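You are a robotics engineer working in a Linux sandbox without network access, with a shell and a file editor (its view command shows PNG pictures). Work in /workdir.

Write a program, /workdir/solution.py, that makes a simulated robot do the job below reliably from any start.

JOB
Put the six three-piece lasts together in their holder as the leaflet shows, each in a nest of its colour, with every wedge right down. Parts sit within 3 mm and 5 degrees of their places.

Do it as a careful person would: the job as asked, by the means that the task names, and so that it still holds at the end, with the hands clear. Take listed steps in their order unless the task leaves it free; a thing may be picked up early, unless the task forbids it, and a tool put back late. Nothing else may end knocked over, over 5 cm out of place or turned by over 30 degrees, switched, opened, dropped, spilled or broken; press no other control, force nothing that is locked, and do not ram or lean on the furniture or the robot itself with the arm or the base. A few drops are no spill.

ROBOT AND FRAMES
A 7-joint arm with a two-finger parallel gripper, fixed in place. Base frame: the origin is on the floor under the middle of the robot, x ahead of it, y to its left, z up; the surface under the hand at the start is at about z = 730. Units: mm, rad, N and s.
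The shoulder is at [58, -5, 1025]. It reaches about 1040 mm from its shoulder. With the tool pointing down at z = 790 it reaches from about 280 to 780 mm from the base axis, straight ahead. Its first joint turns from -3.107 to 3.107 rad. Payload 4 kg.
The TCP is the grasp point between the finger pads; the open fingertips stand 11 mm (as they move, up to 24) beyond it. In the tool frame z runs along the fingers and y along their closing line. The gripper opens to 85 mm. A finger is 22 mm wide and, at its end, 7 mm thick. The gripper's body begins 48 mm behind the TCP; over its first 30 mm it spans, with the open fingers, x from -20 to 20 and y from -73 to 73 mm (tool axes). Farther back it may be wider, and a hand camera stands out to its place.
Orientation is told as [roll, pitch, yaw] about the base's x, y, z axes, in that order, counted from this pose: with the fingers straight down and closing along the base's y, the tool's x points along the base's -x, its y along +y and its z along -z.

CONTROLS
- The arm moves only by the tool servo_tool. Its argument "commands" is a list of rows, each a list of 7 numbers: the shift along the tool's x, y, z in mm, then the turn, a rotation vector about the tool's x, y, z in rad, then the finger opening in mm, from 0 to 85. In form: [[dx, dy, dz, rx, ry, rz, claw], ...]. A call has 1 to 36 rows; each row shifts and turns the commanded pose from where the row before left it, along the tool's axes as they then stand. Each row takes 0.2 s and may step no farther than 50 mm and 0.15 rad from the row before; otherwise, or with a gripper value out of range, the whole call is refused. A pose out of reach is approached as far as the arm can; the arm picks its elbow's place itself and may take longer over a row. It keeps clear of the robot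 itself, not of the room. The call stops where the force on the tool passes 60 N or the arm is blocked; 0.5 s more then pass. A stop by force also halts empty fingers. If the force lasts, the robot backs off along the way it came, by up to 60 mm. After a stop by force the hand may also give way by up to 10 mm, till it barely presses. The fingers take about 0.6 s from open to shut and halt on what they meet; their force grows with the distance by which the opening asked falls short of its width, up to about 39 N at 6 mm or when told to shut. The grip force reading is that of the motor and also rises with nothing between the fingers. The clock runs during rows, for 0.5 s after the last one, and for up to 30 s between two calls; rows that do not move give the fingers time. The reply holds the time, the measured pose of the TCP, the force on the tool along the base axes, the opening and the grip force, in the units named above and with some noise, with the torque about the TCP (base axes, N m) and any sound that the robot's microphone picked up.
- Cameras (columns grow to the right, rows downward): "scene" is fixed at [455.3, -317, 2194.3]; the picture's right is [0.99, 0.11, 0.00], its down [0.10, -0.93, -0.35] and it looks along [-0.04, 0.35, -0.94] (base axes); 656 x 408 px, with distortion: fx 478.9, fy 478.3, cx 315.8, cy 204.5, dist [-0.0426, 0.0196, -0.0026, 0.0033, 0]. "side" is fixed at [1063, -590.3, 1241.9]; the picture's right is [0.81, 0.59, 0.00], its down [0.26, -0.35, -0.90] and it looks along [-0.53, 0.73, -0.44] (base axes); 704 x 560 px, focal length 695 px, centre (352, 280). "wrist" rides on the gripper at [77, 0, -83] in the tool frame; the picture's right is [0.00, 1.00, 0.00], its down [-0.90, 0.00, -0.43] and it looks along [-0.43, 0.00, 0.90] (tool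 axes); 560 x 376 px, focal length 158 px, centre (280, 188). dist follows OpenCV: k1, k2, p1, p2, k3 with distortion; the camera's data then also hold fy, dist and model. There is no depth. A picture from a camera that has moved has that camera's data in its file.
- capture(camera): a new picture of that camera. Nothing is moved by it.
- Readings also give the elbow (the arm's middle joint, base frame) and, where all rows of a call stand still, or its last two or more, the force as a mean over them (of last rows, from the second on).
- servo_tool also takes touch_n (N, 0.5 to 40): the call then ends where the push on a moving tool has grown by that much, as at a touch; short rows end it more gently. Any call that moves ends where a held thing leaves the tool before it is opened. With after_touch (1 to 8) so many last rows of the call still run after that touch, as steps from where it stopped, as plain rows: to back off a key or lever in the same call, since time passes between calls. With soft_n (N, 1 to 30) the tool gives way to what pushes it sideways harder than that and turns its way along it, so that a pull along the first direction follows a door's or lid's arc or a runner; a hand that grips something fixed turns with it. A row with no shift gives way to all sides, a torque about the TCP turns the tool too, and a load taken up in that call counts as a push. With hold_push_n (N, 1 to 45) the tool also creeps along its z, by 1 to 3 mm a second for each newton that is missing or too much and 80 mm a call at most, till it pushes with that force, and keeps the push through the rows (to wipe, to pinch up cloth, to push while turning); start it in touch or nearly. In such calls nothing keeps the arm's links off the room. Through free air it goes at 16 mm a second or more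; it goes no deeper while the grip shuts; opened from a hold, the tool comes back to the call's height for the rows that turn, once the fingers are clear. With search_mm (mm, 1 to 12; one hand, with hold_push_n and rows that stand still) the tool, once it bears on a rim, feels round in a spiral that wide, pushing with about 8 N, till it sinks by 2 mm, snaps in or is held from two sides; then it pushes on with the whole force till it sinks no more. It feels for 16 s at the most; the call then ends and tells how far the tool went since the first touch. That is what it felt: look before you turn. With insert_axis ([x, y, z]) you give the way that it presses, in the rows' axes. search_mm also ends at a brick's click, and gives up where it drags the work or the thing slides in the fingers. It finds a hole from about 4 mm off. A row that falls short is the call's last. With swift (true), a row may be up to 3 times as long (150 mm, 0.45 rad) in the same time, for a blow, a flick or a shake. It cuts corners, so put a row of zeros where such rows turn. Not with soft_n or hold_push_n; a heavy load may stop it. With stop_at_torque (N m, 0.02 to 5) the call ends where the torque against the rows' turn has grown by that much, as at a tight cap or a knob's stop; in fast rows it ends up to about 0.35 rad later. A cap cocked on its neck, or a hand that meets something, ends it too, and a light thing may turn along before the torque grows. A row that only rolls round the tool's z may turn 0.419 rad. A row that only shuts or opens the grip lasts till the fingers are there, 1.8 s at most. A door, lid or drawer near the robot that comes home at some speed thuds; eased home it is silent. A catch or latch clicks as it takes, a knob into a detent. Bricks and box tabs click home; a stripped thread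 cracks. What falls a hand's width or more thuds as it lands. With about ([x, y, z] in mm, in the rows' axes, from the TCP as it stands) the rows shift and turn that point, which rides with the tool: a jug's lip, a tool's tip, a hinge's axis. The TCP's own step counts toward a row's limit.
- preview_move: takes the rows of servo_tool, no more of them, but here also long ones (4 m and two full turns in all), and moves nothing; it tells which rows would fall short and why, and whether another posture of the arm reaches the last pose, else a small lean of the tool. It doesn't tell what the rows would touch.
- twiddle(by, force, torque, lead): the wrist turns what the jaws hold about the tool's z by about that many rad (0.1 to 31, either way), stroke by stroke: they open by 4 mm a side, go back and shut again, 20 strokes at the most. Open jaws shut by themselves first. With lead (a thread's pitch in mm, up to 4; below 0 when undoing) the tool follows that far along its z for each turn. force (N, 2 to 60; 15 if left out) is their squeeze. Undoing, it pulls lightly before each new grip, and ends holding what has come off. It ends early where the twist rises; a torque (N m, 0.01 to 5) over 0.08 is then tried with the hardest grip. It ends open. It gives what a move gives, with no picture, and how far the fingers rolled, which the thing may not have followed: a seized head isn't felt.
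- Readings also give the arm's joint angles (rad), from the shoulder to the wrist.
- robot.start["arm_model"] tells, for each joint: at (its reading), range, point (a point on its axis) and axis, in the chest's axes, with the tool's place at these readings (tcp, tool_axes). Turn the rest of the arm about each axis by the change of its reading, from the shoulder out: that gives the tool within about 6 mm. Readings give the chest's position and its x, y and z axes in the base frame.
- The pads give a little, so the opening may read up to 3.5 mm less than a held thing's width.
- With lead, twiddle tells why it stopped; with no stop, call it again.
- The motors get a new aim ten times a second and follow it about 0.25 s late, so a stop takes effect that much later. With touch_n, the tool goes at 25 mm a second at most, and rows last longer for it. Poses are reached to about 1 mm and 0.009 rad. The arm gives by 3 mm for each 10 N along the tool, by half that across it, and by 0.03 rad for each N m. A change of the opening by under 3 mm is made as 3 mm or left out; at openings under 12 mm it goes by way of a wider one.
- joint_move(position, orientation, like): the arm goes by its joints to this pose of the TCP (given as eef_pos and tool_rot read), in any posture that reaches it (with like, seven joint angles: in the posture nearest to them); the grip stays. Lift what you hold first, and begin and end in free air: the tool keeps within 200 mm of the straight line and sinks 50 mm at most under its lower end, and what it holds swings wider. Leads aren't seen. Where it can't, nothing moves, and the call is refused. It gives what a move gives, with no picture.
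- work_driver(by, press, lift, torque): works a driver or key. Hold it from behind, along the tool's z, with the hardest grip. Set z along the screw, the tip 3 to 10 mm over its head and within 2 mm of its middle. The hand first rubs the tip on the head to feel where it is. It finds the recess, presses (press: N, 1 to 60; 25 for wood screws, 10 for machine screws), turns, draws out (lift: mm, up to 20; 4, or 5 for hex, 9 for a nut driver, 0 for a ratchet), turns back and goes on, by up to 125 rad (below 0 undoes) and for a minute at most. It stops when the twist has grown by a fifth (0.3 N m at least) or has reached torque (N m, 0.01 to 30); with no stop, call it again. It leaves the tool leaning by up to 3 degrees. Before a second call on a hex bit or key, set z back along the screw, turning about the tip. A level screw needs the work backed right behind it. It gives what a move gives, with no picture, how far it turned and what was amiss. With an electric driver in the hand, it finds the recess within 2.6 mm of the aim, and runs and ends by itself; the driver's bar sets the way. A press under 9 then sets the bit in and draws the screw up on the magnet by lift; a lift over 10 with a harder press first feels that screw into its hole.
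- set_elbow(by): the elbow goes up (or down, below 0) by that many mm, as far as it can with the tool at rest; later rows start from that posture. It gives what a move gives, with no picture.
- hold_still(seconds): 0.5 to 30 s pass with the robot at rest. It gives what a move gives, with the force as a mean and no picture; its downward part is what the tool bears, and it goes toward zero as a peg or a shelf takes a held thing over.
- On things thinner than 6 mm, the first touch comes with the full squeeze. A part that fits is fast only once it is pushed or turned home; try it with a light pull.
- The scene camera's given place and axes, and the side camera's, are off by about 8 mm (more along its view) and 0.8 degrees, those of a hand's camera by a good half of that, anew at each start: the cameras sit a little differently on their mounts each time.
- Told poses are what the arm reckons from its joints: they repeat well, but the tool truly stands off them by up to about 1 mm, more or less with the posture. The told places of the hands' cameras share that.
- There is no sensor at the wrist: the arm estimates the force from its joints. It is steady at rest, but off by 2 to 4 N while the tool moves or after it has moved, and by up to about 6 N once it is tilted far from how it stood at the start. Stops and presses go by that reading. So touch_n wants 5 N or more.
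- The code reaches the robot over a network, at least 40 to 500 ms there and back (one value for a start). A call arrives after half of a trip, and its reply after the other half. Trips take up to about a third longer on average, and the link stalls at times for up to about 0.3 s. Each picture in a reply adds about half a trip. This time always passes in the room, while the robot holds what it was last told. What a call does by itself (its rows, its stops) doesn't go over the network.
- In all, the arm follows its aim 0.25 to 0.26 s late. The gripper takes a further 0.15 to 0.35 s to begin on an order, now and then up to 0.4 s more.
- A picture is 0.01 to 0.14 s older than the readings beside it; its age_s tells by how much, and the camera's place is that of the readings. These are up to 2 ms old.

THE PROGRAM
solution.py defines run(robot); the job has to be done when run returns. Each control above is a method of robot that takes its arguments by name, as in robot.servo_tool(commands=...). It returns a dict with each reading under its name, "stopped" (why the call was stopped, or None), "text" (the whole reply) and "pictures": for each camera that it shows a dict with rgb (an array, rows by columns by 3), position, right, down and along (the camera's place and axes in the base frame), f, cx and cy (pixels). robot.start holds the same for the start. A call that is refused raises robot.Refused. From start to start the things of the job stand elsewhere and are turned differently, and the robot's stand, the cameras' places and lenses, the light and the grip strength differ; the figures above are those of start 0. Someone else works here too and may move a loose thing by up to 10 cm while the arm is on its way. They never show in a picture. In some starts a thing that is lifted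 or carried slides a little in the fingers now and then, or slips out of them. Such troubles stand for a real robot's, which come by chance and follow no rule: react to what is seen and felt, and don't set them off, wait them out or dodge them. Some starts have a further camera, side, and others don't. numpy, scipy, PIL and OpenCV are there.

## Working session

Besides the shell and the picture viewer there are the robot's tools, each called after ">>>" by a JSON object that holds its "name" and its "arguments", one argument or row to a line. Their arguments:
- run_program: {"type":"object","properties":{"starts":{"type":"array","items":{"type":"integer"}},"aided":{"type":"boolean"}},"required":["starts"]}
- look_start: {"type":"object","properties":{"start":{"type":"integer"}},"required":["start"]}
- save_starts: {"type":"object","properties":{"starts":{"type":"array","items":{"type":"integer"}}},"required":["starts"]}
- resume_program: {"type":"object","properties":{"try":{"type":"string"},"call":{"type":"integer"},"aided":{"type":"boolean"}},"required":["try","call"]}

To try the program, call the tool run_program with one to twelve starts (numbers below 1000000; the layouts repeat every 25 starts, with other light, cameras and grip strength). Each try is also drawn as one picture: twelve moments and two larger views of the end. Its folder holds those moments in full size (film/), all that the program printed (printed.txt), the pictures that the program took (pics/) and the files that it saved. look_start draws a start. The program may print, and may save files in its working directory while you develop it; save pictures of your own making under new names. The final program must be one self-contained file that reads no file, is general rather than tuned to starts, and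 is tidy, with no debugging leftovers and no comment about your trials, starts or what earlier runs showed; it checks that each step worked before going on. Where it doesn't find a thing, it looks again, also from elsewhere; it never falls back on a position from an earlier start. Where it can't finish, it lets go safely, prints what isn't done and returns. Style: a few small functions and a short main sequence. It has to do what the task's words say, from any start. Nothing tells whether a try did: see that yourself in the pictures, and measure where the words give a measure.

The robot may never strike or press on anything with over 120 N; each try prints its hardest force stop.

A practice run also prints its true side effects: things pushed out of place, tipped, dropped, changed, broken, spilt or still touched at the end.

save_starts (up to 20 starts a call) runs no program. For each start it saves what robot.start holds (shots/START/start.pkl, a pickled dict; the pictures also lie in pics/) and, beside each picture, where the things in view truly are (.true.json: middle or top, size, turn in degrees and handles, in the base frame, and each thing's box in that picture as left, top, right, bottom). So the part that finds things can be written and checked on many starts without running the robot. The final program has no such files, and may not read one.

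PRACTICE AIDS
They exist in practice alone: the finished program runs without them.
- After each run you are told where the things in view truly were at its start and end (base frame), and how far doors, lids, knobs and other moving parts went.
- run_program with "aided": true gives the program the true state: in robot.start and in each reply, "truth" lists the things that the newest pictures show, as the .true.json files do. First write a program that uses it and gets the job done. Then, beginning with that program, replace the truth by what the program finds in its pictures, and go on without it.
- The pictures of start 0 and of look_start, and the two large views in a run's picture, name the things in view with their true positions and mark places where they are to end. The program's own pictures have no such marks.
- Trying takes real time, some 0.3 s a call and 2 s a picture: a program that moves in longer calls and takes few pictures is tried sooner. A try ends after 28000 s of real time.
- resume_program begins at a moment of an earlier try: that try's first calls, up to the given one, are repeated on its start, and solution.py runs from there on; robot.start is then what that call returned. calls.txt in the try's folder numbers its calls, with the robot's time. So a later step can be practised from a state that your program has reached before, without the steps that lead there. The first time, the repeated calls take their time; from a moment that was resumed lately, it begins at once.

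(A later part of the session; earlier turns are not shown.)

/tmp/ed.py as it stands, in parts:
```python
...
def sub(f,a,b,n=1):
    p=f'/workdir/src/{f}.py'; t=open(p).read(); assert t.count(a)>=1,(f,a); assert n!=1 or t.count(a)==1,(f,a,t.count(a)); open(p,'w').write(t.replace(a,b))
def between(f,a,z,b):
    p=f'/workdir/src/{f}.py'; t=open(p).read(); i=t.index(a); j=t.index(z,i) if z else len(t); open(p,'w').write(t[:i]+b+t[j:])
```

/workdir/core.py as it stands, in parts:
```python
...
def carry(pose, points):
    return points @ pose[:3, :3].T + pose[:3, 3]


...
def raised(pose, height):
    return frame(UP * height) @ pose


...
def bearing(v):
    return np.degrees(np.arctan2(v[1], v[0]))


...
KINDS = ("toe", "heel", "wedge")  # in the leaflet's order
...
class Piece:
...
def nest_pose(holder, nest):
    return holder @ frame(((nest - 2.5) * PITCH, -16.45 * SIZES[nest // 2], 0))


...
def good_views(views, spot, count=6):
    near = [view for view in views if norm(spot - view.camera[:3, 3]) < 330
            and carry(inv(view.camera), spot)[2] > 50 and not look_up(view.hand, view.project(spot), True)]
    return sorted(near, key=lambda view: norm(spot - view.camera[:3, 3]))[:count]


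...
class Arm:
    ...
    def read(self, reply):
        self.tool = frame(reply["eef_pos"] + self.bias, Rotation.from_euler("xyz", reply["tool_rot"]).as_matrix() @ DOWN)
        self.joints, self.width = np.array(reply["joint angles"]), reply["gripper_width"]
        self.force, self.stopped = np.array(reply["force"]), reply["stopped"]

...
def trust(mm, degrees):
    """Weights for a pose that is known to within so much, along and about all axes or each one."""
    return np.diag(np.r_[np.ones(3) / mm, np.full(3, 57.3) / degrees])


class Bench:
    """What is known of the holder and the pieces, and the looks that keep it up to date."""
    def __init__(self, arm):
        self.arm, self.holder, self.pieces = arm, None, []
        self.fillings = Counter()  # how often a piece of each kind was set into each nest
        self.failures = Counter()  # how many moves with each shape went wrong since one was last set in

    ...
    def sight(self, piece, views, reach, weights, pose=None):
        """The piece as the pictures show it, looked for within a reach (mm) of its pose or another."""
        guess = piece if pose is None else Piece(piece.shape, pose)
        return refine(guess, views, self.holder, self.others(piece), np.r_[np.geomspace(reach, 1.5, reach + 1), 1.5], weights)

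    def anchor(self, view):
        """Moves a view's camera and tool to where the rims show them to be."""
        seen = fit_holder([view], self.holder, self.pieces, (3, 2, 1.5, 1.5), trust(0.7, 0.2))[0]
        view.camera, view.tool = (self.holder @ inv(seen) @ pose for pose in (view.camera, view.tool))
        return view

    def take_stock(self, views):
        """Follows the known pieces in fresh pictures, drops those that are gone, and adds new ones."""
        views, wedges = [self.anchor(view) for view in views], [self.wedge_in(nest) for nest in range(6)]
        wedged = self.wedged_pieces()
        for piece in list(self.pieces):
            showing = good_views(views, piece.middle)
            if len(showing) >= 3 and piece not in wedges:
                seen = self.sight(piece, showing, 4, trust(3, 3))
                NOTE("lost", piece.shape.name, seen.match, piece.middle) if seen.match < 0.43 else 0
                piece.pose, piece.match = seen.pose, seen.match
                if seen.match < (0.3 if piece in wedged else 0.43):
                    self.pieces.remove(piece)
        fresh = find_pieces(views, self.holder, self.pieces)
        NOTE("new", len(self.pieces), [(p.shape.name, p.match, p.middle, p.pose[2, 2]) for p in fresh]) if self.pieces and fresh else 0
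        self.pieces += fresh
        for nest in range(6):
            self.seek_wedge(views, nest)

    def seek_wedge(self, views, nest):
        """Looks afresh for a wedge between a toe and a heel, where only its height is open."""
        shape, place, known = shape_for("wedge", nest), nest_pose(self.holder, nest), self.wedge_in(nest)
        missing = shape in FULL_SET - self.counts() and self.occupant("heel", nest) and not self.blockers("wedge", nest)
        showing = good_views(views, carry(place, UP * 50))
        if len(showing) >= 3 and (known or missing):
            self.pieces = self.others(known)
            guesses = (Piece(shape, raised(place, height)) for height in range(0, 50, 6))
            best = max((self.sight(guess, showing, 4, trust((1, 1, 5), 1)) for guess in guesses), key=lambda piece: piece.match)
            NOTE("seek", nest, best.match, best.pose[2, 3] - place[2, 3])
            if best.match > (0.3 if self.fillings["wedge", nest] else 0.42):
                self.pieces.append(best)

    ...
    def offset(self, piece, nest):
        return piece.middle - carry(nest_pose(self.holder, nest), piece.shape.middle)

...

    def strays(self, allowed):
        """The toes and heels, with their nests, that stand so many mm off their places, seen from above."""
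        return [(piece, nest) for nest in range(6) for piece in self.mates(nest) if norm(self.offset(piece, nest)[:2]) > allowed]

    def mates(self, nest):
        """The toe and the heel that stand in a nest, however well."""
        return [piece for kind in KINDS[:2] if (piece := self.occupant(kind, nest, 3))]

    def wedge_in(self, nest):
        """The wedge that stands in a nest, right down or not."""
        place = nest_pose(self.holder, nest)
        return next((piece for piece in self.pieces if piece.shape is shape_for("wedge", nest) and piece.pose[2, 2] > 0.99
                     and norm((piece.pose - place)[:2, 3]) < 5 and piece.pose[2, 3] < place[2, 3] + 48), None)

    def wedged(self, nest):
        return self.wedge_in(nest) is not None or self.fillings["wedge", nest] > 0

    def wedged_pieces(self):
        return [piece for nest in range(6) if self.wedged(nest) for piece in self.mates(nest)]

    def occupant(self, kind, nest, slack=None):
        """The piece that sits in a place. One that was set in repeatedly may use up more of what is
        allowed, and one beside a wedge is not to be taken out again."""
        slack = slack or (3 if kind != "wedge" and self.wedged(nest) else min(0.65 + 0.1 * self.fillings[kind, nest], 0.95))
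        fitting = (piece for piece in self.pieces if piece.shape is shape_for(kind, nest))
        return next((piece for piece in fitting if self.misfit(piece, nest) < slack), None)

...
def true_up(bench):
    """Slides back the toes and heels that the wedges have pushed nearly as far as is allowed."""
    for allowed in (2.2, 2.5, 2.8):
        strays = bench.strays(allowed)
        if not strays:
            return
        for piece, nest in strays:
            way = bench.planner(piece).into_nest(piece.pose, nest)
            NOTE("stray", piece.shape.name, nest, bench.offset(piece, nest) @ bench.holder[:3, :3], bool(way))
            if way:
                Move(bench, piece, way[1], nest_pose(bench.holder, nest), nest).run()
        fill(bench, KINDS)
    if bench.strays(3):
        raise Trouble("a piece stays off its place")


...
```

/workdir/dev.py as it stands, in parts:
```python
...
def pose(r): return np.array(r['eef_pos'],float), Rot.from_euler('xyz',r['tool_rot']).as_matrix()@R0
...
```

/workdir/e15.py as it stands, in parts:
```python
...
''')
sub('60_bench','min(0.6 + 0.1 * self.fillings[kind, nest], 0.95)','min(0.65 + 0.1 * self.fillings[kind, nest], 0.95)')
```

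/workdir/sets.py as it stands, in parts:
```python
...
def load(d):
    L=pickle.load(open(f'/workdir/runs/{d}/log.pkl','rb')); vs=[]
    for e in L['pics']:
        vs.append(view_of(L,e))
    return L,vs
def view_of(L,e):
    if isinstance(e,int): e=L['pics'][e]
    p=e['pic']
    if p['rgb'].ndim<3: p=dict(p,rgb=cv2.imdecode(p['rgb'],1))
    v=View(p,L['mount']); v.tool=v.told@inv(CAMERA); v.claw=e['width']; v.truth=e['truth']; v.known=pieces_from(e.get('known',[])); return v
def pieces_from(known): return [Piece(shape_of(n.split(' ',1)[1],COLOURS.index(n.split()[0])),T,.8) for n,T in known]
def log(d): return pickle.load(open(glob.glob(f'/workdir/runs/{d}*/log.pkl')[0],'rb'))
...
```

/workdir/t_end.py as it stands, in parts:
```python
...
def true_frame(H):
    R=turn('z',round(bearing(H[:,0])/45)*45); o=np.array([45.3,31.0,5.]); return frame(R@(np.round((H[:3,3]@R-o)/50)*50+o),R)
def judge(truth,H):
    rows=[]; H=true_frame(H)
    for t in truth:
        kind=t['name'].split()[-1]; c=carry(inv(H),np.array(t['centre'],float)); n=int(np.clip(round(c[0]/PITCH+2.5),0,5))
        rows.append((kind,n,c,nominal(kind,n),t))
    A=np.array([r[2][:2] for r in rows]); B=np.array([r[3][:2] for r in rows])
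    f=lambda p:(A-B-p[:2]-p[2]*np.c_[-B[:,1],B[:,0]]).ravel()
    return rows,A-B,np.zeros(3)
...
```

```bash
cd /workdir && cat src/50_grasp.py; cat exp.py xc.py ed.py build.py t_end.py
```

```text
# ---------------------------------------------------------------- planning grasps

@dataclass
class Grasp:
    tool: np.ndarray  # in the piece's frame
    width: float
    opening: float
    cost: float


def twistiness(points, between):
    """How steeply the width of the points between two pads falls off if they turn a little, as a tangent."""
    def width(shear):
        across = points @ np.array([shear[0], 1, shear[1]], "f4")
        return np.where(between, across, -99).max(-1) - np.where(between, across, 99).min(-1)

    least = np.min([width(shear) for shear in product((-0.07, 0.07), repeat=2)], 0)
    return 10 * (1 - least / np.maximum(width((0, 0)), 1))


def pad_contacts(skin, between):
    """For each place of the pads: how far out, and where, they meet the skin from either side."""
    for side in (1, -1):
        heights = np.where(between, side * skin[:, 1], -99)
        top = heights.max(1)
        patch = np.exp((heights - top[:, None]) * 2)
        yield top, patch @ skin[:, ::2] / patch.sum(1, keepdims=True)


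def grasps_along(shape, axes, centre, by_knob):
    """The sound grasps near a point of the piece with the tool's axes given, the best first."""
    skin, weight = ((shape.skin - centre) @ axes).astype("f4"), (shape.middle - centre) @ axes
    x, tip = np.array(list(product([0], (5, 6, 7)) if by_knob else product(range(-12, 13, 4), range(2, 22, 2))), "f4").T
    inset = np.minimum(11 - np.abs(skin[:, 0] - x[:, None]), 18 - np.abs(skin[:, 2] - tip[:, None] + 18))
    (right, on_right), (left, on_left) = pad_contacts(skin, inset > 0)
    width, contact, twist = right + left, (on_right + on_left) / 2, twistiness(skin, inset > 0)
    slope = (width - sum(top for top, _ in pad_contacts(skin, inset > 3))) / 6
    cost = 30 * slope + 20 * np.maximum(twist + 0.05, 0) + 0.25 * norm((contact - np.c_[x, tip - 12]) * [1, 0.5], axis=1)
    cost += 0 if by_knob else 0.15 * norm(contact - weight[::2], axis=1)
    for k in np.argsort(cost):
        middle = (right[k] - left[k]) / 2
        opening = 34.0 if by_knob else min(2 * np.abs(skin[:, 1] - middle).max() + 14, OPEN)
        place = np.array([x[k], middle, tip[k] - fingertip(np.clip(width[k], 0, OPEN))])
        if cost[k] < 16 and twist[k] < 0.16 and 12 < width[k] < (17 if by_knob else opening - 7):
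            if not touches(skin - place, width[k] + 1, 0)[2:].any():
                yield Grasp(frame(centre + axes @ place, axes), float(width[k]), float(opening), float(cost[k]))


def touches(points, claw, margin):
    """Which of the hand's boxes hold any of the points (tool's frame)."""
    boxes = hand_boxes(claw)
    points = points[(np.abs(points[:, 0] - 22) < 82) & (np.abs(points[:, 1]) < 80) & (points[:, 2] < 30)]
    return ((points > boxes[:, :1] - margin) & (points < boxes[:, 1:] + margin)).all(2).any(1)


@cache
def grasp_axes(azimuth, slant, pitch):
    """The tool's axes when it closes at an azimuth from the piece's x, at a slant to its sole,
    and leans by a pitch from its top."""
    return turn("ZXY", [azimuth - 90, slant, pitch]) @ DOWN


@cache
def grasps_of(shape, key, by_knob):
    centre = UP * (shape.points[:, 2].max() - 5) if by_knob else shape.middle
    return list(grasps_along(shape, grasp_axes(*key), centre, by_knob))


@cache
def all_round(shape):
    """The azimuths, slants and pitches, from any side, at which the fingers would not twist the piece."""
    closings = [(azimuth, slant) for slant in range(-90, 91, 10)
                for azimuth in range(0, 360, 10 if abs(slant) < 45 else 30 if abs(slant) < 85 else 360)]
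    return [(*closing, pitch) for closing in closings if twistiness(shape.outer @ grasp_axes(*closing, 0), True) < 0.12
            for pitch in range(-180, 180, 10)]


def backed_off(tool, height):
    """The tool, drawn upward along its pads."""
    return frame(unit(UP - tool[:3, 1] * tool[2, 1]) * height) @ tool


def lean_of(tool):
    return np.degrees(np.arccos(np.clip(-tool[2, 2], -1, 1)))


def level(tool):
    """Whether the tool leans no more than it may, with its pads nearly upright."""
    return lean_of(tool) < 67 and abs(tool[2, 1]) < 0.4


def handy(tool):
    return level(tool) and norm(wrist(tool)) < STRETCH + 40


def standing(pose):
    return pose[2, 2] > 0.8


def awkwardness(tool):
    q = np.abs(posture(tool))
    return lean_of(tool) / 10 + 2 * q[4] + 3 * max(q[6] - 2.2, 0) + 20 * abs(tool[2, 1])


class Planner:
    """Finds grasps by which a piece can be taken from among the others and set down where it is wanted."""

    def __init__(self, holder, piece, others, failures=0):
        self.holder, self.piece, self.shape = holder, piece, piece.shape
        self.whim = partial(np.random.default_rng(failures).uniform, 0, 3 * min(failures, 3))  # varies what has failed
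        if piece.shape.kind == "wedge" and piece.pose[:2, 1] @ piece.middle[:2] < 0:
            piece.pose = piece.pose @ ABOUT_FACE
        self.points = np.vstack([carry(other.pose, np.r_[other.shape.skin[::3], other.shape.outer]) for other in others]
                                + [np.zeros((1, 3))])
        self.others = cKDTree(self.points)

    def above_floor(self, tool, grasp):
        hand = carry(inv(self.holder) @ tool, np.r_[hand_corners(round(grasp.width)), hand_corners(round(grasp.opening))])
        floor = floor_z(hand, 6)
        before_leaflet = hand[:, 1] < 150 + 0.45 * np.maximum(hand[:, 2] - 26, 0)
        return (before_leaflet & (hand[:, 2] > np.where(floor == 0, 7, floor + 3))).all()

    def can_use(self, pose, grasp):
        tool = pose @ grasp.tool
        if not (self.above_floor(tool, grasp) and reachable(tool)):
            return False
        if abs(posture(tool)[6] - posture(within_reach(upright(tool)))[6]) > np.pi:
            return False
        if norm(wrist(raised(tool, CLEAR_Z - carry(pose, self.shape.outer)[:, 2].min()))) > STRETCH + 3:
            return False
        near = self.points[self.others.query_ball_point(tool[:3, 3], 330)]
        return not any(touches(carry(inv(backed_off(tool, height)), near), grasp.opening, 2.5).any() for height in (0, 20, 45))

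    def options(self, poses, keys, by_knob=False):
        """The grasps that work with the piece at each of the poses, with their costs, the best first."""
        ways, used = [], set()
        for key in keys:
            tools = [pose @ frame(self.shape.middle, grasp_axes(*key)) for pose in poses]
            if all(map(handy, tools)):
                cost = abs((key[0] + 45) % 90 - 45) / 15 + sum(map(awkwardness, tools)) + self.whim()
                grasps = (grasp for grasp in grasps_of(self.shape, key, by_knob)
                          if all(self.above_floor(pose @ grasp.tool, grasp) for pose in poses))
                ways += [(cost + grasp.cost + grasp.cost ** 2 / 12, key, grasp) for grasp in islice(grasps, 0, 9, 1 if by_knob else 4)]
        for cost, key, grasp in sorted(ways, key=lambda way: way[0]):
            if key not in used and all(self.can_use(pose, grasp) for pose in poses):
                used.add(key)
                yield cost, grasp

    def into_nest(self, pose, nest):
        """The cost and the grasp for setting the piece into its nest: across its width, the camera over the toe."""
        wedge = self.shape.kind == "wedge"
        keys = product(range(-30, 31, 15) if wedge else [0], [0], range(-20, 41, 5))
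        return next(self.options([pose, nest_pose(self.holder, nest)], keys, wedge), None)

    def takes(self, pose):
        if standing(pose):
            return list(islice(self.options([pose], product(range(0, 360, 10), [0], range(-65, 66, 5)), self.shape.kind == "wedge"), 60))
        return list(self.options([pose], all_round(self.shape)))

    def free_spots(self, away):
        """Places on level ground with the most room around them, near the arm and that far from the piece."""
        local = np.array(list(product(range(-480, 481, 20), range(-220, 61, 20), [0])), float)
        local[:, 2] = floor_z(local)
        spots = carry(self.holder, local[(floor_z(local, 50) == floor_z(local, -50)) & (local[:, 2] < -10)])
        room = self.others.query(spots + UP * 25)[0] * (norm(spots - self.piece.middle, axis=1) > away)
        merit = np.minimum(room, 95) - np.maximum(np.abs(norm(spots[:, :2], axis=1) - 570) - 80, 0) / 3
        chosen = []
        for k in np.argsort(-merit):
            if room[k] > 52 and len(chosen) < 5 and all(norm(spots[k] - other) > 60 for other in chosen):
                chosen.append(spots[k])
        return chosen

    def releases(self, takes, rest, loosely):
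        """The best poses over the origin in which to let go of the piece so that it comes to rest as wanted.
        Let go loosely, it may be tipped a little, or be a little above the ground, to leave room for the hand."""
        middle, ways = carry(rest, self.shape.middle), []
        for (cost, grasp), tilt in product(takes, np.radians((0, 10, 20, 30, 40) if loosely else (0,))):
            axis = unit(swing((rest @ grasp.tool)[:3, 2], -UP))
            pose = nudge(np.r_[0, 0, 0, axis * tilt], middle) @ rest
            pose = raised(pose, -carry(pose, self.shape.outer)[:, 2].min())
            tool = pose @ grasp.tool
            gap = loosely * max(0, 5 - min(lowest(tool, grasp.width), lowest(tool, grasp.opening)))
            footing = carry(inv(rest), cross(axis, UP) * (1.5 * middle[2] * np.tan(tilt) + gap))
            if level(tool) and gap < 14 and (self.shape.planes @ np.r_[footing, 1]).max() < (1 if tilt or gap else np.inf):
                ways.append((cost + 13 * tilt + gap / 2 + lean_of(tool) / 10, grasp, raised(pose, gap)))
        return sorted(ways, key=lambda way: way[0])[:60]

    def placings(self, takes, down, away, loosely):
        """Ways to leave the piece on a free spot with a side down: grasp, pose of release and pose of rest."""
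        ways, used, rest = [], set(), self.shape.resting(np.array(down))
        releases = self.releases(takes, rest, loosely)
        for key in product(map(tuple, self.free_spots(away)), range(-180, 180, 30)):
            spot, yaw = key
            place, room = frame(spot, turn("z", bearing(spot) - 90 + yaw)), self.others.query(spot + UP * 25)[0]
            extra = abs(yaw) / 50 * standing(rest) + loosely * max(110 - room, 0) / 5 + self.whim()
            ways += [(cost + extra + awkwardness(tool), key, grasp, place @ pose, place @ rest)
                     for cost, grasp, pose in releases if handy(tool := place @ pose @ grasp.tool)]
        for _, key, grasp, pose, at_rest in sorted(ways, key=lambda way: way[0]):
            if key not in used and self.can_use(pose, grasp):
                used.add(key)
                yield grasp, pose, at_rest

    def onto_feet(self, pose, nest, away):
        ways = self.placings(self.takes(pose), -UP, away, not standing(pose))
        return next((way[:2] for way in ways if nest is None or self.into_nest(way[2], nest)), None)

    def via_free_spot(self, nest):
        """A grasp, and a pose on a free spot from which the piece can go on to a nest; with no nest, one out of the
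        way. A piece that cannot be stood up from where it lies is first laid on its cut face, or in a better place."""
        pose, away = self.piece.pose, 120 if nest is None else 0
        way = self.onto_feet(pose, nest, away)
        if way or standing(pose):
            return way
        takes = self.takes(pose)
        sides = {"toe": [(0, -1, TAPER)], "heel": [(0, 1, TAPER)], "wedge": [(0, 1, -TAPER), (0, -1, -TAPER)]}[self.shape.kind]
        ways = (way for down in sides + [-pose[2, :3]] for way in islice(self.placings(takes, down, away, True), 12))
        return next((way[:2] for way in ways if nest is None or self.onto_feet(way[2], nest, 0)), None)
import sys; sys.path.insert(0,'/workdir')
from sets import *
import core
def run(robot):
    robot=Rec(robot); B=[]; log=[]
    class Bn(core.Bench):
        def __init__(s,a): super().__init__(a); B.append(s)
    core.Bench=Bn
    look=core.Arm.look
    def lk(s):
        v=look(s); e=robot.pics[-1]; e['known']=[(p.shape.name,p.pose.copy()) for p in B[0].pieces]; e['tag']=sys._getframe(1).f_code.co_name; return v
    core.Arm.look=lk
    core.STAMP=lambda: f"{len(robot.pics)}|{robot.last['time']:.0f}"
    try: core.run(robot)
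    finally:
        b=B[0]
        for e in robot.pics: e['pic']=dict(e['pic'],rgb=cv2.imencode('.png',e['pic']['rgb'])[1])
        pickle.dump(dict(pics=robot.pics,holder=b.holder,mount=b.arm.mount,known=[(p.shape.name,p.pose) for p in b.pieces]),open('log.pkl','wb'))
import sys; sys.path.insert(0,'/workdir')
from t_end import *
import core,os
RUNS={35:'023_start35',64:'027_start64',62:'027_start62',30:'023_start30',56:'026_start56',51:'026_start51'}
def run(robot):
    L=log(RUNS[int(os.getcwd().split('start')[-1])]); robot=Rec(robot)
    core.STAMP=lambda: f"{len(robot.pics)}|{robot.last['time']:.0f}"
    arm=Arm(robot); arm.mount=L['mount']; b=Bench(arm); b.holder=L['holder']; b.pieces=pieces_from(L['known']); b.fillings.update(product(KINDS,range(6)))
    def rep():
        o={}
        for e in robot.pics[-10:]:
            rows,res,_=judge(e['truth'],b.holder)
            for r,x in zip(rows,res): o[r[1],r[0]]=f"{r[0][0]}{x.round(1)}z{r[2][2]-r[3][2]:.0f}t{r[4]['tilt']}"
        for n in range(6): print(n,*[o.get((n,k),'-') for k in ('toe','wedge','heel')],'| est',*[b.offset(m,n)[:2].dot(b.holder[:2,:2]).round(1) for m in b.mates(n)])
    rv=b.review
    def review(): rv(); rep()
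    b.review=review; b.review()
    st=b.strays; b.strays=lambda a: st(a-0.3); true_up(b)
import re
def sub(f,a,b,n=1):
    p=f'/workdir/src/{f}.py'; t=open(p).read(); assert t.count(a)>=1,(f,a); assert n!=1 or t.count(a)==1,(f,a,t.count(a)); open(p,'w').write(t.replace(a,b))
def between(f,a,z,b):
    p=f'/workdir/src/{f}.py'; t=open(p).read(); i=t.index(a); j=t.index(z,i) if z else len(t); open(p,'w').write(t[:i]+b+t[j:])
import glob,sys
t=''.join(open(f).read() for f in sorted(glob.glob('/workdir/src/*.py'))).rstrip()+'\n'
open('/workdir/core.py','w').write(t)
if 'sol' in sys.argv: open('/workdir/solution.py','w').write(t)
from sets import *
import sys
from scipy.optimize import least_squares
def nominal(kind,n):
    sh=shape_for(kind,n); return carry(frame(((n-2.5)*PITCH,-16.45*SIZES[n//2],0)),(sh.points.min(0)+sh.points.max(0))/2)
def true_frame(H):
    R=turn('z',round(bearing(H[:,0])/45)*45); o=np.array([45.3,31.0,5.]); return frame(R@(np.round((H[:3,3]@R-o)/50)*50+o),R)
def judge(truth,H):
    rows=[]; H=true_frame(H)
    for t in truth:
        kind=t['name'].split()[-1]; c=carry(inv(H),np.array(t['centre'],float)); n=int(np.clip(round(c[0]/PITCH+2.5),0,5))
        rows.append((kind,n,c,nominal(kind,n),t))
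    A=np.array([r[2][:2] for r in rows]); B=np.array([r[3][:2] for r in rows])
    f=lambda p:(A-B-p[:2]-p[2]*np.c_[-B[:,1],B[:,0]]).ravel()
    return rows,A-B,np.zeros(3)
if __name__=='__main__':
    allr={}
    for d in sorted(sum([glob.glob(f'runs/{p}*') for p in sys.argv[1:]],[])):
        if 'All six' not in open(d+'/printed.txt').read(): continue
        L=pickle.load(open(d+'/log.pkl','rb')); tr=L['pics'][-1]['truth']; rows,res,x=judge(tr,L['holder'])
        dz=[r[4]['centre'][2]-(781+2*(r[1]//2)+7*(r[0]=='wedge')) for r in rows]
        k=norm(res,axis=1).argmax()
        print(d[5:],'worst',rows[k][:2],res[k],'dz',[(r[:2],z) for r,z in zip(rows,dz) if z],'tilt',[(r[:2],r[4]['tilt']) for r in rows if r[4]['tilt']])
        for r,e in zip(rows,res): allr.setdefault(r[:2],[]).append(e)
    for k in sorted(allr): a=np.array(allr[k]); print(k,len(a),a.mean(0),a.std(0),a.min(0),a.max(0))
```

```bash
cd /workdir && cp -r src src_030 && python3 - <<'E'
from ed import *
sub('60_bench','''        return [piece for nest in range(6) if self.wedged(nest) for piece in self.mates(nest)]''',
'''        """The toes and heels that stand beside a wedge, with their places."""
        return {piece: nest_pose(self.holder, nest) for nest in range(6) if self.wedged(nest) for piece in self.mates(nest)}''')
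sub('60_bench','''                seen = self.sight(piece, showing, 4, trust(3, 3))
''','''                weights = trust((3, 3, 0.5), (0.5, 0.5, 5)) if piece in wedged else trust(3, 3)
                seen = self.sight(piece, showing, 4, weights, wedged.get(piece))
''')
between('60_bench','    def strays(self, allowed):','    def mates(','''    def strays(self, allowed):
        """The toes and heels, with their nests, that stand so many mm or degrees off their places, seen from above."""
        return [(piece, nest) for nest in range(6) for piece in self.mates(nest)
                if max(norm(self.offset(piece, nest)[:2]), abs(bearing(piece.pose[:, 0] @ self.holder))) > allowed]

''')
E
python3 build.py; cat t_yaw.py; cat sets.py; tail -5 runs/030_start70/calls.txt; tail -12 runs/030_start70/notes.txt
```

```text
from t_end import *
rows=[]
for d in sorted(sum([glob.glob(f'runs/{p}*') for p in sys.argv[1:]],[])):
    if 'All six' not in open(d+'/printed.txt').read(): continue
    L=pickle.load(open(d+'/log.pkl','rb')); H=L['holder']; T=true_frame(H); n=len(L['pics']); tr={}
    for k in range(n-10,n):
        for r in judge(L['pics'][k]['truth'],H)[0]: tr[r[:2]]=((r[4]['yaw']-bearing(T[:,0])+90)%180-90,r[4]['tilt'])
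    for p in pieces_from(L['known']):
        loc=inv(H)@p.pose; nest=int(np.clip(round(loc[0,3]/PITCH+2.5),0,5))
        if (p.shape.kind,nest) in tr: rows.append((d[5:],p.shape.kind,nest,(bearing(loc[:,0])+90)%180-90,np.degrees(np.arccos(min(1,loc[2,2]))),*tr[p.shape.kind,nest]))
for kind in KINDS:
    a=np.array([r[3:] for r in rows if r[1]==kind]); print(kind,len(a),sorted(Counter(a[:,2].round()).items()),'err',(a[:,0]-a[:,2]).mean(),(a[:,0]-a[:,2]).std(),'slope',np.polyfit(a[:,2],a[:,0],1),'tilt est',np.percentile(a[:,1],[50,90,100]))
for r in rows:
    if abs(r[5])>=3 or abs(r[3])>2.5: print(r[:3],np.array(r[3:]))
from dev2 import *
import glob
def load(d):
    L=pickle.load(open(f'/workdir/runs/{d}/log.pkl','rb')); vs=[]
    for e in L['pics']:
        vs.append(view_of(L,e))
    return L,vs
def view_of(L,e):
    if isinstance(e,int): e=L['pics'][e]
    p=e['pic']
    if p['rgb'].ndim<3: p=dict(p,rgb=cv2.imdecode(p['rgb'],1))
    v=View(p,L['mount']); v.tool=v.told@inv(CAMERA); v.claw=e['width']; v.truth=e['truth']; v.known=pieces_from(e.get('known',[])); return v
def pieces_from(known): return [Piece(shape_of(n.split(' ',1)[1],COLOURS.index(n.split()[0])),T,.8) for n,T in known]
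def log(d): return pickle.load(open(glob.glob(f'/workdir/runs/{d}*/log.pkl')[0],'rb'))
def show(ims,cols,out='/workdir/v/a.png',scale=1):
    ims=[np.clip(i,0,255).astype('u1') for i in ims]
    if scale!=1: ims=[cv2.resize(i,None,fx=scale,fy=scale,interpolation=cv2.INTER_AREA if scale<1 else cv2.INTER_CUBIC) for i in ims]
    while len(ims)%cols: ims.append(ims[0]*0)
    cv2.imwrite(out,np.vstack([np.hstack(ims[i:i+cols]) for i in range(0,len(ims),cols)])[...,::-1])
def truth_parts(truth):
    out=[]
    for t in truth:
        nm=t['name'].replace('last ',''); h=t['size'][2]-(14 if nm=='wedge' else 0); col=0 if h<53.5 else 1 if h<57 else 2
        sh=shape_of(nm,col); c=(sh.points.min(0)+sh.points.max(0))/2; R=turn('z',t['yaw'])
        out.append((sh,frame(np.array(t['centre'])-R@c,R),t))
    return out
def silhouette(v,sh,pose):
    m=np.zeros(v.rgb.shape[:2],'u1'); loc=carry(inv(v.camera)@pose,sh.points)
    if loc[:,2].min()<20: return m
    px=np.round(v.pixels(loc)*16).astype('i4')
    for f in sh.faces[sh.faces.max(1)<sh.painted]: cv2.fillConvexPoly(m,px[f],1,shift=4)
    return m
def overlay(v,pieces,holder=None,n=420,span=None,at=None):
    pts=[]
    for p in pieces:
        l,nr,o,w=p.shape.contour(inv(v.camera)@p.pose,v.f*2); pts+=[(u,(255,0,0) if k else (255,255,0)) for u,k in zip(v.pixels(l),o)]
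    uv=np.array([u for u,c in pts]); c=(uv.min(0)+uv.max(0))/2 if at is None else np.array(at); s=n/(span or np.ptp(uv,axis=0).max()+24)
    if holder is not None:
        for k in range(6): pts+=[(u,(255,0,255)) for u in v.pixels(rim_contour(v,holder,k)[0])]
    im=cv2.warpAffine(255*(v.rgb/255)**.75,np.array([[s,0,n/2-s*c[0]],[0,s,n/2-s*c[1]]]),(n,n),flags=cv2.INTER_CUBIC)
    for u,col in pts: cv2.circle(im,tuple(np.round((u-c)*s+n/2).astype(int).tolist()),1,col,-1)
    return im
663 1012.0 s servo_tool
664 1012.1 s capture
665 1013.8 s servo_tool
666 1013.9 s capture
667 1022.8 s servo_tool
207|981 >> blue right toe nest 5 [711.0 143.5 774.4] lean 5.21 5.00 [683.2 113.6] up 1.00 1.00 c 7.77
208|984 pre 0.51 [-0.0 0.2 -0.0] 0.06 False
208|989 grip 54.40 55.03 [0.9 1.1 -0.6]
208|991 low 0 [0.2 -0.4 -0.9] [0.2 0.5] 0.19 False [1.4 -0.1 0.3]
209|993 conf 0.60 [0.7 0.6 -0.0] 1.04
219|1014 seek 0 0.57 -1.03
219|1014 seek 1 0.51 -1.47
219|1014 seek 2 0.47 -0.87
219|1014 seek 3 0.57 -0.56
219|1014 seek 4 0.52 -1.22
219|1014 seek 5 0.54 -1.34
219|1014 review ((0.70 0.73) (0.65 0.73) (0.80 0.62) (0.74 0.74) (0.79 0.42) (0.81 0.33) (0.69 0.68) (0.57 0.50) (0.76 0.43) (0.71 0.50) (0.65 0.35) (0.73 0.79) (0.57 -0.34) (0.51 -0.49) (0.47 -0.29) (0.57 -0.19) (0.52 -0.41) (0.54 -0.45))
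```

```bash
cd /workdir && python3 - <<'E'
t=open('xc.py').read()
t=t.replace("RUNS={35","RUNS={70:'030_start70',35").replace("t{r[4]['tilt']}\"","t{r[4]['tilt']}y{(r[4]['yaw']-bearing(true_frame(b.holder)[:,0])+90)%180-90:.0f}\"")
t=t.replace("*[b.offset(m,n)[:2].dot(b.holder[:2,:2]).round(1) for m in b.mates(n)]","*[(b.offset(m,n)[:2].dot(b.holder[:2,:2]).round(1),round(bearing(m.pose[:,0]@b.holder),1)) for m in b.mates(n)]")
t=t.replace("st=b.strays; b.strays=lambda a: st(a-0.3); true_up(b)","true_up(b)")
open('xc.py','w').write(t)
E
cp xc.py solution.py; cat xc.py | tail -12
```

```text
    core.STAMP=lambda: f"{len(robot.pics)}|{robot.last['time']:.0f}"
    arm=Arm(robot); arm.mount=L['mount']; b=Bench(arm); b.holder=L['holder']; b.pieces=pieces_from(L['known']); b.fillings.update(product(KINDS,range(6)))
    def rep():
        o={}
        for e in robot.pics[-10:]:
            rows,res,_=judge(e['truth'],b.holder)
            for r,x in zip(rows,res): o[r[1],r[0]]=f"{r[0][0]}{x.round(1)}z{r[2][2]-r[3][2]:.0f}t{r[4]['tilt']}y{(r[4]['yaw']-bearing(true_frame(b.holder)[:,0])+90)%180-90:.0f}"
        for n in range(6): print(n,*[o.get((n,k),'-') for k in ('toe','wedge','heel')],'| est',*[(b.offset(m,n)[:2].dot(b.holder[:2,:2]).round(1),round(bearing(m.pose[:,0]@b.holder),1)) for m in b.mates(n)])
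    rv=b.review
    def review(): rv(); rep()
    b.review=review; b.review()
    true_up(b)
```

>>> {"name": "resume_program", "arguments": {
  "try": "030_start70",
  "call": 666,
  "aided": true
}}

```text
start 70: the program ran to its end; ended at 1069 s after 49 calls; force stops 0; side effects: none; picture: runs/034_start70/film.png
truly, at the start (base frame, mm): left last toe middle [194.0, 646.0, 756.0], turned 104.0 degrees; last heel middle [909.0, 29.0, 765.0], turned 68.0 degrees; last wedge middle [520.0, 109.0, 772.0], turned -48.0 degrees; right last toe middle [795.0, 75.0, 765.0], turned -47.0 degrees; last heel middle [189.0, 530.0, 765.0], turned -8.0 degrees; last wedge middle [336.0, 272.0, 772.0], turned -46.0 degrees; left last toe middle [908.0, -106.0, 758.0], turned -179.0 degrees; last heel middle [252.0, 276.0, 767.0], turned 108.0 degrees; last wedge middle [368.0, 148.0, 774.0], turned -50.0 degrees; right last toe middle [274.0, 445.0, 767.0], turned -40.0 degrees; last heel middle [580.0, -65.0, 767.0], turned 117.0 degrees; last wedge middle [585.0, 34.0, 774.0], turned -67.0 degrees; left last toe middle [755.0, -31.0, 769.0], turned 69.0 degrees; last heel middle [197.0, 319.0, 769.0], turned -20.0 degrees; last wedge middle [390.0, 70.0, 776.0], turned -138.0 degrees; right last toe middle [310.0, 558.0, 769.0], turned 63.0 degrees
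truly, at the end (base frame, mm): left last toe middle [422.0, 438.0, 781.0], turned -43.0 degrees; last heel middle [374.0, 390.0, 781.0], turned -48.0 degrees; last wedge middle [394.0, 408.0, 788.0], turned -44.0 degrees; right last toe middle [479.0, 380.0, 781.0], turned -45.0 degrees; last heel middle [433.0, 332.0, 781.0], turned -45.0 degrees; last wedge middle [451.0, 351.0, 788.0], turned -45.0 degrees; left last toe middle [540.0, 322.0, 783.0], turned -45.0 degrees; last heel middle [489.0, 272.0, 783.0], turned -46.0 degrees; last wedge middle [509.0, 291.0, 790.0], turned -45.0 degrees; right last toe middle [598.0, 265.0, 783.0], turned -45.0 degrees; last heel middle [546.0, 212.0, 783.0], turned -46.0 degrees; last wedge middle [567.0, 233.0, 790.0], turned -43.0 degrees; left last toe middle [658.0, 205.0, 785.0], turned -45.0 degrees; last heel middle [604.0, 151.0, 785.0], turned -45.0 degrees; last wedge middle [625.0, 173.0, 792.0], turned -45.0 degrees; right last toe middle [716.0, 146.0, 785.0], turned -45.0 degrees
0 t[1.6 0.7]z0t0y1 w[1.3 0.5]z0t1y0 h[-0.2 -1.5]z0t0y-5 | est (array([0.6, 1.6]), np.float64(0.7)) (array([-0.6, -1.3]), np.float64(-3.9))
1 t[-0.2  0.7]z0t0y0 w[0.1 0.5]z0t1y0 h[0.8 0.6]z0t0y0 | est (array([-0.3,  1.6]), np.float64(-0.0)) (array([0.1, 0.2]), np.float64(0.8))
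2 t[0.  1.1]z1t0y0 w[0.4 0. ]z1t0y0 h[-0.3  0.4]z1t0y-1 | est (array([-0.1,  1.8]), np.float64(0.4)) (array([-0.5, -0.2]), np.float64(-0.7))
3 t[-1.   1.8]z1t0y0 w[-0.7  0. ]z1t1y2 h[-0.7 -1.7]z1t0y-1 | est (array([-0.7,  1.9]), np.float64(1.4)) (array([-0.3, -1.5]), np.float64(0.6))
4 t[-0.1 -0.2]z1t0y0 w[-0.4 -0.3]z1t0y0 h[ 0.3 -0.6]z1t0y0 | est (array([0. , 0.9]), np.float64(0.2)) (array([ 0.1, -0.8]), np.float64(-0.5))
5 t[ 0.3 -0.9]z1t0y0 - - | est (array([0.4, 0.1]), np.float64(-0.4)) (array([ 0.9, -1.5]), np.float64(0.9))
0 t[0.9 1.4]z0t1y2 w[2.7 0.5]z0t1y1 h[ 1.3 -0.1]z0t0y-3 | est (array([1.1, 2. ]), np.float64(1.9)) (array([ 1.2, -0.6]), np.float64(-2.4))
1 t[-0.2  0.7]z0t0y0 w[0.1 0.5]z0t1y0 h[0.8 0.6]z0t0y0 | est (array([-0.2,  1.5]), np.float64(-0.0)) (array([0.1, 0.3]), np.float64(0.5))
2 t[0.  1.1]z1t0y0 w[0.4 0. ]z1t0y0 h[-0.3  0.4]z1t0y-1 | est (array([-0.1,  1.7]), np.float64(0.5)) (array([-0.5, -0.2]), np.float64(-0.1))
3 t[-1.   1.8]z1t0y0 w[-0.7  0. ]z1t1y2 h[-0.7 -1.7]z1t0y-1 | est (array([-0.7,  1.9]), np.float64(1.3)) (array([-0.3, -1.6]), np.float64(0.3))
4 t[-0.1 -0.2]z1t0y0 w[-0.4 -0.3]z1t0y0 h[ 0.3 -0.6]z1t0y0 | est (array([0. , 0.9]), np.float64(0.3)) (array([-0. , -0.7]), np.float64(-0.4))
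5 t[ 0.3 -0.9]z1t0y0 - - | est (array([0.4, 0.1]), np.float64(-0.3)) (array([ 0.9, -1.5]), np.float64(1.4))
```

```bash
cd /workdir && export OMP_NUM_THREADS=1 OPENBLAS_NUM_THREADS=1; cat t_tr.py; python3 t_tr.py 030_start70:0; grep -n -A32 ">> green wedge nest 0" runs/030_start70/notes.txt | cut -c1-170 | head -60; cat runs/034_start70/notes.txt | grep -v seek | cut -c1-200
```

```text
from t_end import *
def trace(d,nest):
    L=log(d); H=L['holder']; _,_,x=judge(L['pics'][-1]['truth'],H); H=true_frame(H); last=None
    for k,e in enumerate(L['pics']):
        s=[]
        for t in e['truth']:
            kind=t['name'].split()[-1]; c=carry(inv(H),np.array(t['centre'],float))-nominal(kind,nest)
            if norm(c[:2])<12: s.append(f"{kind} {c.round(1)} y{((t['yaw']-bearing(H[:,0]))+90)%180-90:.0f} t{t['tilt']}")
        s=sorted(s)
        if s!=last: print(k+1,e['tag'],*s)
        last=s
    on=False
    for l in open(glob.glob(f'runs/{d}*')[0]+'/notes.txt'):
        if '>>' in l: on=f'wedge nest {nest}' in l
        if on and ('low' in l or '>>' in l or 'anchor' in l): print('   ',l.rstrip())
for a in sys.argv[1:]: print(a); d,n=a.split(':'); trace(d,int(n))
030_start70:0
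1 find_holder
54 carry_to toe [ 0.2 -0.7 86.3] y-1 t2
55 carry_to toe [-0.5 -0.  22.3] y-1 t1
56 confirm toe [-0.5 -2.9  0.3] y0 t0
72 bring toe [-0.5 -2.9 35.3] y1 t0
73 carry_to toe [ 0.9 -0.  87.3] y0 t1
74 carry_to toe [ 0.9 -0.  22.3] y0 t3
75 confirm toe [0.9 1.4 0.3] y0 t0
144 carry_to heel [ 0.6  0.6 86.3] y1 t0 toe [0.9 1.4 0.3] y0 t0
145 carry_to heel [-0.2 -0.1 22.3] y0 t0 toe [0.9 1.4 0.3] y0 t0
146 confirm heel [ 0.6 -0.8  0.3] y1 t0 toe [0.9 1.4 0.3] y0 t0
184 carry_to heel [ 0.6 -0.8  0.3] y1 t0 toe [0.9 1.4 0.3] y0 t0 wedge [-0.2  0.5 88.4] y0 t1
185 carry_to heel [ 0.6 -0.8  0.3] y1 t0 toe [0.9 1.4 0.3] y0 t0 wedge [ 0.6  1.2 67.4] y0 t0
186 take heel [-0.2 -1.5  0.3] y-5 t0 toe [1.6 0.7 0.3] y1 t0 wedge [1.3 0.5 0.4] y0 t1
    181|833 >> green wedge nest 0 [520.0 108.3 764.0] lean 0.63 0.01 [390.7 409.0] up 1.00 1.00 c 0.68
    185|846 anchor [0.6 -0.5 -0.1] 0.09
    185|851 low 35.30 [-0.3 0.6 38.7] [-0.0 1.1] 0.19 False [-1.5 1.6 4.9]
    185|852 low 30.71 [-0.2 1.5 37.3] [0.1 1.9] 0.19 False [0.1 1.0 9.5]
    185|853 low 22.71 [-0.6 1.1 31.5] [-0.1 0.6] 0.10 False [-0.4 -0.6 13.1]
    185|854 low 14.71 [-1.2 1.6 22.7] [-0.4 1.1] 0.30 False [-1.9 0.6 10.9]
    185|856 low 6.71 [-1.6 2.0 14.0] [-0.4 1.3] 0.26 False [-1.7 0.7 11.8]
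    185|857 low -4.00 [-1.6 2.5 6.3] [-0.1 1.3] 0.48 False [-1.9 -0.3 16.3]
    185|858 low -8.00 [-1.0 0.2 -3.2] [0.7 -1.1] 0.21 False [0.7 0.3 9.0]
    185|859 low -12.00 [-0.5 -0.6 -3.5] [0.7 -0.8] 0.34 False [-0.4 -2.1 16.8]
    185|860 low -3.98 [0.2 -0.9 -3.3] [0.2 -0.4] 0.14 False [2.1 0.1 2.2]
226:181|833 >> green wedge nest 0 [520.0 108.3 764.0] lean 0.63 0.01 [390.7 409.0] up 1.00 1.00 c 0.68
227-182|836 pre 0.59 [0.1 -0.1 -0.2] 0.15 False
228-182|840 grip 14.80 13.81 [-0.3 1.4 0.5]
229-183|841 hold 0.80 [-1.4 -0.7 0.3] [0.5 -0.7 -0.6] 14.80
230-184|844 hold 0.68 [0.0 -0.1 0.5] [0.3 1.1 -0.4] 14.80
231-185|846 hold 0.69 [-0.3 -0.0 0.4] [0.1 0.2 0.1] 14.80
232-185|846 anchor [0.6 -0.5 -0.1] 0.09
233-185|851 low 35.30 [-0.3 0.6 38.7] [-0.0 1.1] 0.19 False [-1.5 1.6 4.9]
234-185|852 low 30.71 [-0.2 1.5 37.3] [0.1 1.9] 0.19 False [0.1 1.0 9.5]
235-185|853 low 22.71 [-0.6 1.1 31.5] [-0.1 0.6] 0.10 False [-0.4 -0.6 13.1]
236-185|854 low 14.71 [-1.2 1.6 22.7] [-0.4 1.1] 0.30 False [-1.9 0.6 10.9]
237-185|856 low 6.71 [-1.6 2.0 14.0] [-0.4 1.3] 0.26 False [-1.7 0.7 11.8]
238-185|857 low -4.00 [-1.6 2.5 6.3] [-0.1 1.3] 0.48 False [-1.9 -0.3 16.3]
239-185|858 low -8.00 [-1.0 0.2 -3.2] [0.7 -1.1] 0.21 False [0.7 0.3 9.0]
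240-185|859 low -12.00 [-0.5 -0.6 -3.5] [0.7 -0.8] 0.34 False [-0.4 -2.1 16.8]
241-185|860 low -3.98 [0.2 -0.9 -3.3] [0.2 -0.4] 0.14 False [2.1 0.1 2.2]
242-185|862 >> yellow wedge nest 3 [585.1 33.3 766.9] lean 0.73 0.01 [566.4 232.0] up 1.00 1.00 c 0.54
243-186|866 pre 0.63 [0.2 0.1 -0.2] 0.12 False
244-186|870 grip 14.80 13.82 [1.1 1.4 0.1]
245-187|872 hold 0.79 [-1.2 0.3 0.5] [-0.4 -0.4 -1.0] 14.80
246-188|874 hold 0.71 [0.1 0.1 0.5] [-0.4 1.2 -0.1] 14.80
247-189|876 hold 0.71 [-0.1 0.1 0.4] [0.0 0.2 -0.4] 14.80
248-189|876 anchor [0.2 0.6 0.2] 0.07
249-189|881 low 38.71 [-0.1 -0.6 40.4] [0.0 -0.9] 0.21 False [-0.3 1.0 1.1]
250-189|882 low 32.44 [0.2 0.7 39.2] [0.3 0.4] 0.37 False [0.5 1.4 9.9]
251-189|883 low 24.44 [0.5 1.5 31.0] [0.6 1.0] 0.64 False [-1.8 0.6 10.5]
252-189|884 low 16.44 [0.7 1.1 24.1] [0.7 0.3] 0.57 False [-0.1 0.2 11.0]
253-189|885 low 8.44 [0.8 1.3 16.4] [0.6 0.5] 0.49 False [-1.1 -0.1 12.2]
254-189|886 low 0.44 [0.8 3.2 8.1] [0.4 2.3] 0.84 False [1.2 2.0 12.2]
255-189|888 low -4.00 [0.7 2.3 1.0] [0.5 0.3] 0.54 False [1.1 1.7 6.6]
256-189|888 low -8.00 [0.3 1.3 -2.3] [0.1 -0.6] 0.45 False [0.3 -1.8 8.7]
257-189|890 low -12.00 [0.3 1.3 -2.3] [0.3 -0.0] 0.50 False [-2.4 -2.1 15.1]
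258-189|890 low -2.77 [0.3 -0.4 -2.3] [0.3 0.1] 0.33 False [0.5 -1.4 1.7]
10|1032 stray green heel 0 [-0.6 -1.3 -0.7] True
10|1032 >> green heel nest 0 [372.0 391.2 777.5] lean 0.16 0.01 [390.7 409.0] up 1.00 1.00 c 1.41
11|1041 pre 0.46 [0.3 -0.4 -0.1] 0.02 False
11|1047 grip 37.60 37.90 [1.6 1.0 -0.7]
11|1048 low 0 [0.6 -0.2 0.3] [0.6 -0.7] 0.35 False [-0.3 -1.9 -0.1]
12|1051 conf 0.43 [1.7 0.9 -0.0] 0.44
22|1069 review ((0.75 0.79) (0.74 0.57) (0.77 0.58) (0.71 0.69) (0.75 0.39) (0.80 0.28) (0.73 0.56) (0.65 0.33) (0.71 0.23) (0.70 0.54) (0.72 0.34) (0.75 0.69) (0.54 -0.41) (0.49 -0.46) (0.48 -0.28) (
```

```bash
cd /workdir && export OMP_NUM_THREADS=1 OPENBLAS_NUM_THREADS=1; cat > t_w3.py <<'E'
from t_end import *
rows=[]
for d in sorted(sum([glob.glob(f'runs/{p}*') for p in sys.argv[1:]],[])):
    if 'All six' not in open(d+'/printed.txt').read(): continue
    L=pickle.load(open(d+'/log.pkl','rb')); H=L['holder']; T=true_frame(H); n=len(L['pics']); tr={}
    for k in range(n-10,n):
        r_,res,_=judge(L['pics'][k]['truth'],H)
        for r,x in zip(r_,res): tr[r[:2]]=(*x,(r[4]['yaw']-bearing(T[:,0])+90)%180-90)
    for p in pieces_from(L['known']):
        if p.shape.kind!='wedge': continue
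        loc=inv(H)@p.pose; nest=int(np.clip(round(loc[0,3]/PITCH+2.5),0,5))
        off=(p.middle-carry(nest_pose(H,nest),p.shape.middle))@H[:3,:3]
        if ('wedge',nest) in tr: rows.append((d[5:],nest,*off[:2],(bearing(loc[:,0])+90)%180-90,*tr['wedge',nest]))
a=np.array([r[2:] for r in rows]); print(len(a))
for i in range(3): print(i,'true',a[:,3+i].mean(),a[:,3+i].std(),a[:,3+i].min(),a[:,3+i].max(),'err',(a[:,i]-a[:,3+i]).mean(),(a[:,i]-a[:,3+i]).std(),'slope',np.polyfit(a[:,3+i],a[:,i],1))
for r in rows:
    if norm(r[2:4])>1.6 or norm(r[5:7])>1.8 or abs(r[4])>2 or abs(r[7])>2: print(r[:2],np.array(r[2:]))
E
python3 t_w3.py 023 026 027 030
```

```text
120
0 true 0.1377066623867196 0.7342256830116407 -1.5383482860410425 2.2017670841365486 err 0.23762031610139414 0.6159580777655961 slope [0.5  0.31]
1 true 0.03380158615854256 0.8595453323764985 -2.195527492449788 2.047113194669418 err 0.2378464002879315 0.4800714325764336 slope [0.62 0.25]
2 true 0.12499999999999799 0.9448324366433085 -3.0 3.0 err -0.03725699900182906 0.854277397487487 slope [0.14 0.07]
('023_start30', 3) [ 1.2  -1.37 -0.44  0.92 -1.19 -3.  ]
('023_start47', 5) [1.99 0.14 0.19 0.38 0.13 1.  ]
('023_start48', 4) [ 0.54 -0.19  0.51 -0.41 -0.78  3.  ]
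('023_start49', 2) [ 0.06 -1.2   0.13  0.42 -1.9   0.  ]
('026_start50', 2) [ 0.46 -0.78  0.44 -0.08 -1.9   1.  ]
('026_start50', 5) [-0.12 -0.71 -0.15 -0.63 -2.2   0.  ]
('026_start51', 3) [-0.64 -1.2   0.26 -0.87 -1.67  1.  ]
('026_start51', 5) [ 0.15  0.25  0.39 -1.17  1.45 -0.  ]
('026_start52', 4) [ 1.63  0.72 -0.24  0.98  0.45  1.  ]
('026_start56', 5) [ 0.36  0.94 -0.2  -1.04  1.54 -1.  ]
('027_start57', 2) [ 0.   -0.5   0.   -0.72 -1.67  2.  ]
('027_start62', 5) [1.81 1.47 0.08 2.2  2.05 2.  ]
('027_start64', 3) [0.67 0.31 0.52 0.13 0.33 3.  ]
('030_start67', 0) [ 0.96  0.49 -0.    2.17  0.48  1.  ]
('030_start67', 2) [-0.94 -0.1  -0.13 -1.49 -1.4   0.  ]
('030_start67', 3) [1.   1.3  0.28 0.21 1.43 1.  ]
('030_start68', 5) [-0.3   0.61  0.03 -1.54  1.04  0.  ]
```

```bash
cd /workdir && export OMP_NUM_THREADS=1 OPENBLAS_NUM_THREADS=1; cat > t_w4.py <<'E'
from t_end import *
rows=[]
V={'1,1':trust((1,1,5),1),'3,1':trust((3,3,5),1),'3,.3/3':trust((3,3,5),(.3,.3,3)),'3,.5/1':trust((3,3,5),(.5,.5,1))}
for d in sorted(sum([glob.glob(f'runs/{p}*') for p in sys.argv[1:]],[])):
    if 'All six' not in open(d+'/printed.txt').read(): continue
    L=pickle.load(open(d+'/log.pkl','rb')); H=L['holder']; T=true_frame(H); n=len(L['pics']); tr={}
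    for k in range(n-10,n):
        r_,res,_=judge(L['pics'][k]['truth'],H)
        for r,x in zip(r_,res): tr[r[:2]]=(*x,(r[4]['yaw']-bearing(T[:,0])+90)%180-90)
    b=Bench(None); b.holder=H; b.pieces=pieces_from(L['known']); b.fillings.update(product(KINDS,range(6)))
    views=[b.anchor(view_of(L,k)) for k in range(n-10,n)]
    for nest in range(6):
        p=b.wedge_in(nest); place=nest_pose(H,nest)
        if p is None or ('wedge',nest) not in tr: continue
        sh=good_views(views,carry(place,UP*50)); row=list(tr['wedge',nest])
        for w in V.values():
            s=b.sight(p,sh,4,w,place); row+=[*(b.offset(s,nest)@H[:3,:3]),bearing(s.pose[:,0]@H),s.match]
        t,h=b.mates(nest); m=(t.pose+h.pose)/2; row+=[*((m-place)[:3,3]@H[:3,:3]),bearing(m[:,0]@H),0]
        rows.append(row)
a=np.array(rows); print(len(a))
for j,k in enumerate(list(V)+['mates']):
    e=a[:,3+5*j:8+5*j]; print(k,'match',e[:,4].mean().round(3),'z',e[:,2].mean().round(2),e[:,2].std().round(2),e[:,2].max().round(2))
    for i,c in ((0,0),(1,1),(2,3)): print('   ',i,'err %.2f %.2f'%((e[:,c]-a[:,i]).mean(),(e[:,c]-a[:,i]).std()),'slope',np.polyfit(a[:,i],e[:,c],1),'r %.2f'%np.corrcoef(a[:,i],e[:,c])[0,1])
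E
time python3 t_w4.py 026 027 030
```

```text
90
1,1 match 0.579 z -0.4 0.61 0.87
    0 err 0.23 0.61 slope [0.47 0.28] r 0.62
    1 err 0.19 0.51 slope [0.55 0.26] r 0.82
    2 err -0.06 0.86 slope [0.12 0.05] r 0.35
3,1 match 0.58 z -0.4 0.61 0.88
    0 err 0.31 0.62 slope [0.62 0.35] r 0.65
    1 err 0.31 0.50 slope [0.71 0.36] r 0.82
    2 err -0.05 0.86 slope [0.12 0.06] r 0.34
3,.3/3 match 0.576 z -0.4 0.63 0.89
    0 err 0.25 0.47 slope [0.76 0.27] r 0.80
    1 err 0.39 0.40 slope [0.77 0.43] r 0.88
    2 err 0.15 1.13 slope [0.39 0.22] r 0.34
3,.5/1 match 0.577 z -0.4 0.62 0.89
    0 err 0.28 0.49 slope [0.73 0.31] r 0.78
    1 err 0.37 0.41 slope [0.75 0.41] r 0.88
    2 err -0.06 0.84 slope [0.14 0.04] r 0.42
mates match 0.0 z -0.24 0.68 1.19
    0 err 0.46 0.81 slope [0.56 0.5 ] r 0.50
    1 err 0.29 0.52 slope [0.71 0.33] r 0.80
    2 err 0.11 0.80 slope [0.43 0.18] r 0.54
real	0m31.088s
user	0m30.692s
sys	0m0.360s
```

```bash
cd /workdir && python3 - <<'E'
from ed import *
between('60_bench','    def strays(self, allowed):','    def mates(','''    def strays(self, allowed):
        """The pieces, with their nests, that stand so many mm off their places or are turned alike, seen from above."""
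        def off(piece, nest):
            return max(norm(self.offset(piece, nest)[:2]), 45 * abs(piece.pose[:, 0] @ self.holder[:, 1]))

        return [(piece, nest) for kind, nest in product(KINDS, range(6))
                if (piece := self.occupant(kind, nest, 3)) and off(piece, nest) > allowed]

''')
sub('60_bench','self.arm, self.holder, self.pieces = arm, None, []','self.arm, self.holder, self.pieces = arm, np.eye(4), []')
sub('60_bench','''            guesses = (Piece(shape, raised(place, height)) for height in range(0, 50, 6))
            best = max((self.sight(guess, showing, 4, trust((1, 1, 5), 1)) for guess in guesses), key=lambda piece: piece.match)
''','''            guesses, weights = (Piece(shape, raised(place, z)) for z in range(0, 50, 6)), trust((3, 3, 5), (0.4, 0.4, 2))
            best = max((self.sight(guess, showing, 4, weights) for guess in guesses), key=lambda piece: piece.match)
''')
sub('80_main','"""Slides back the toes and heels that the wedges have pushed nearly as far as is allowed."""','"""Slides back the pieces that the wedging has pushed nearly as far as is allowed."""')
E
python3 build.py; sed -i 's/for m in b.mates(n)\]/for m in b.mates(n)+[b.wedge_in(n)]]/' xc.py; cp xc.py solution.py
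```

```text
(no output)
```

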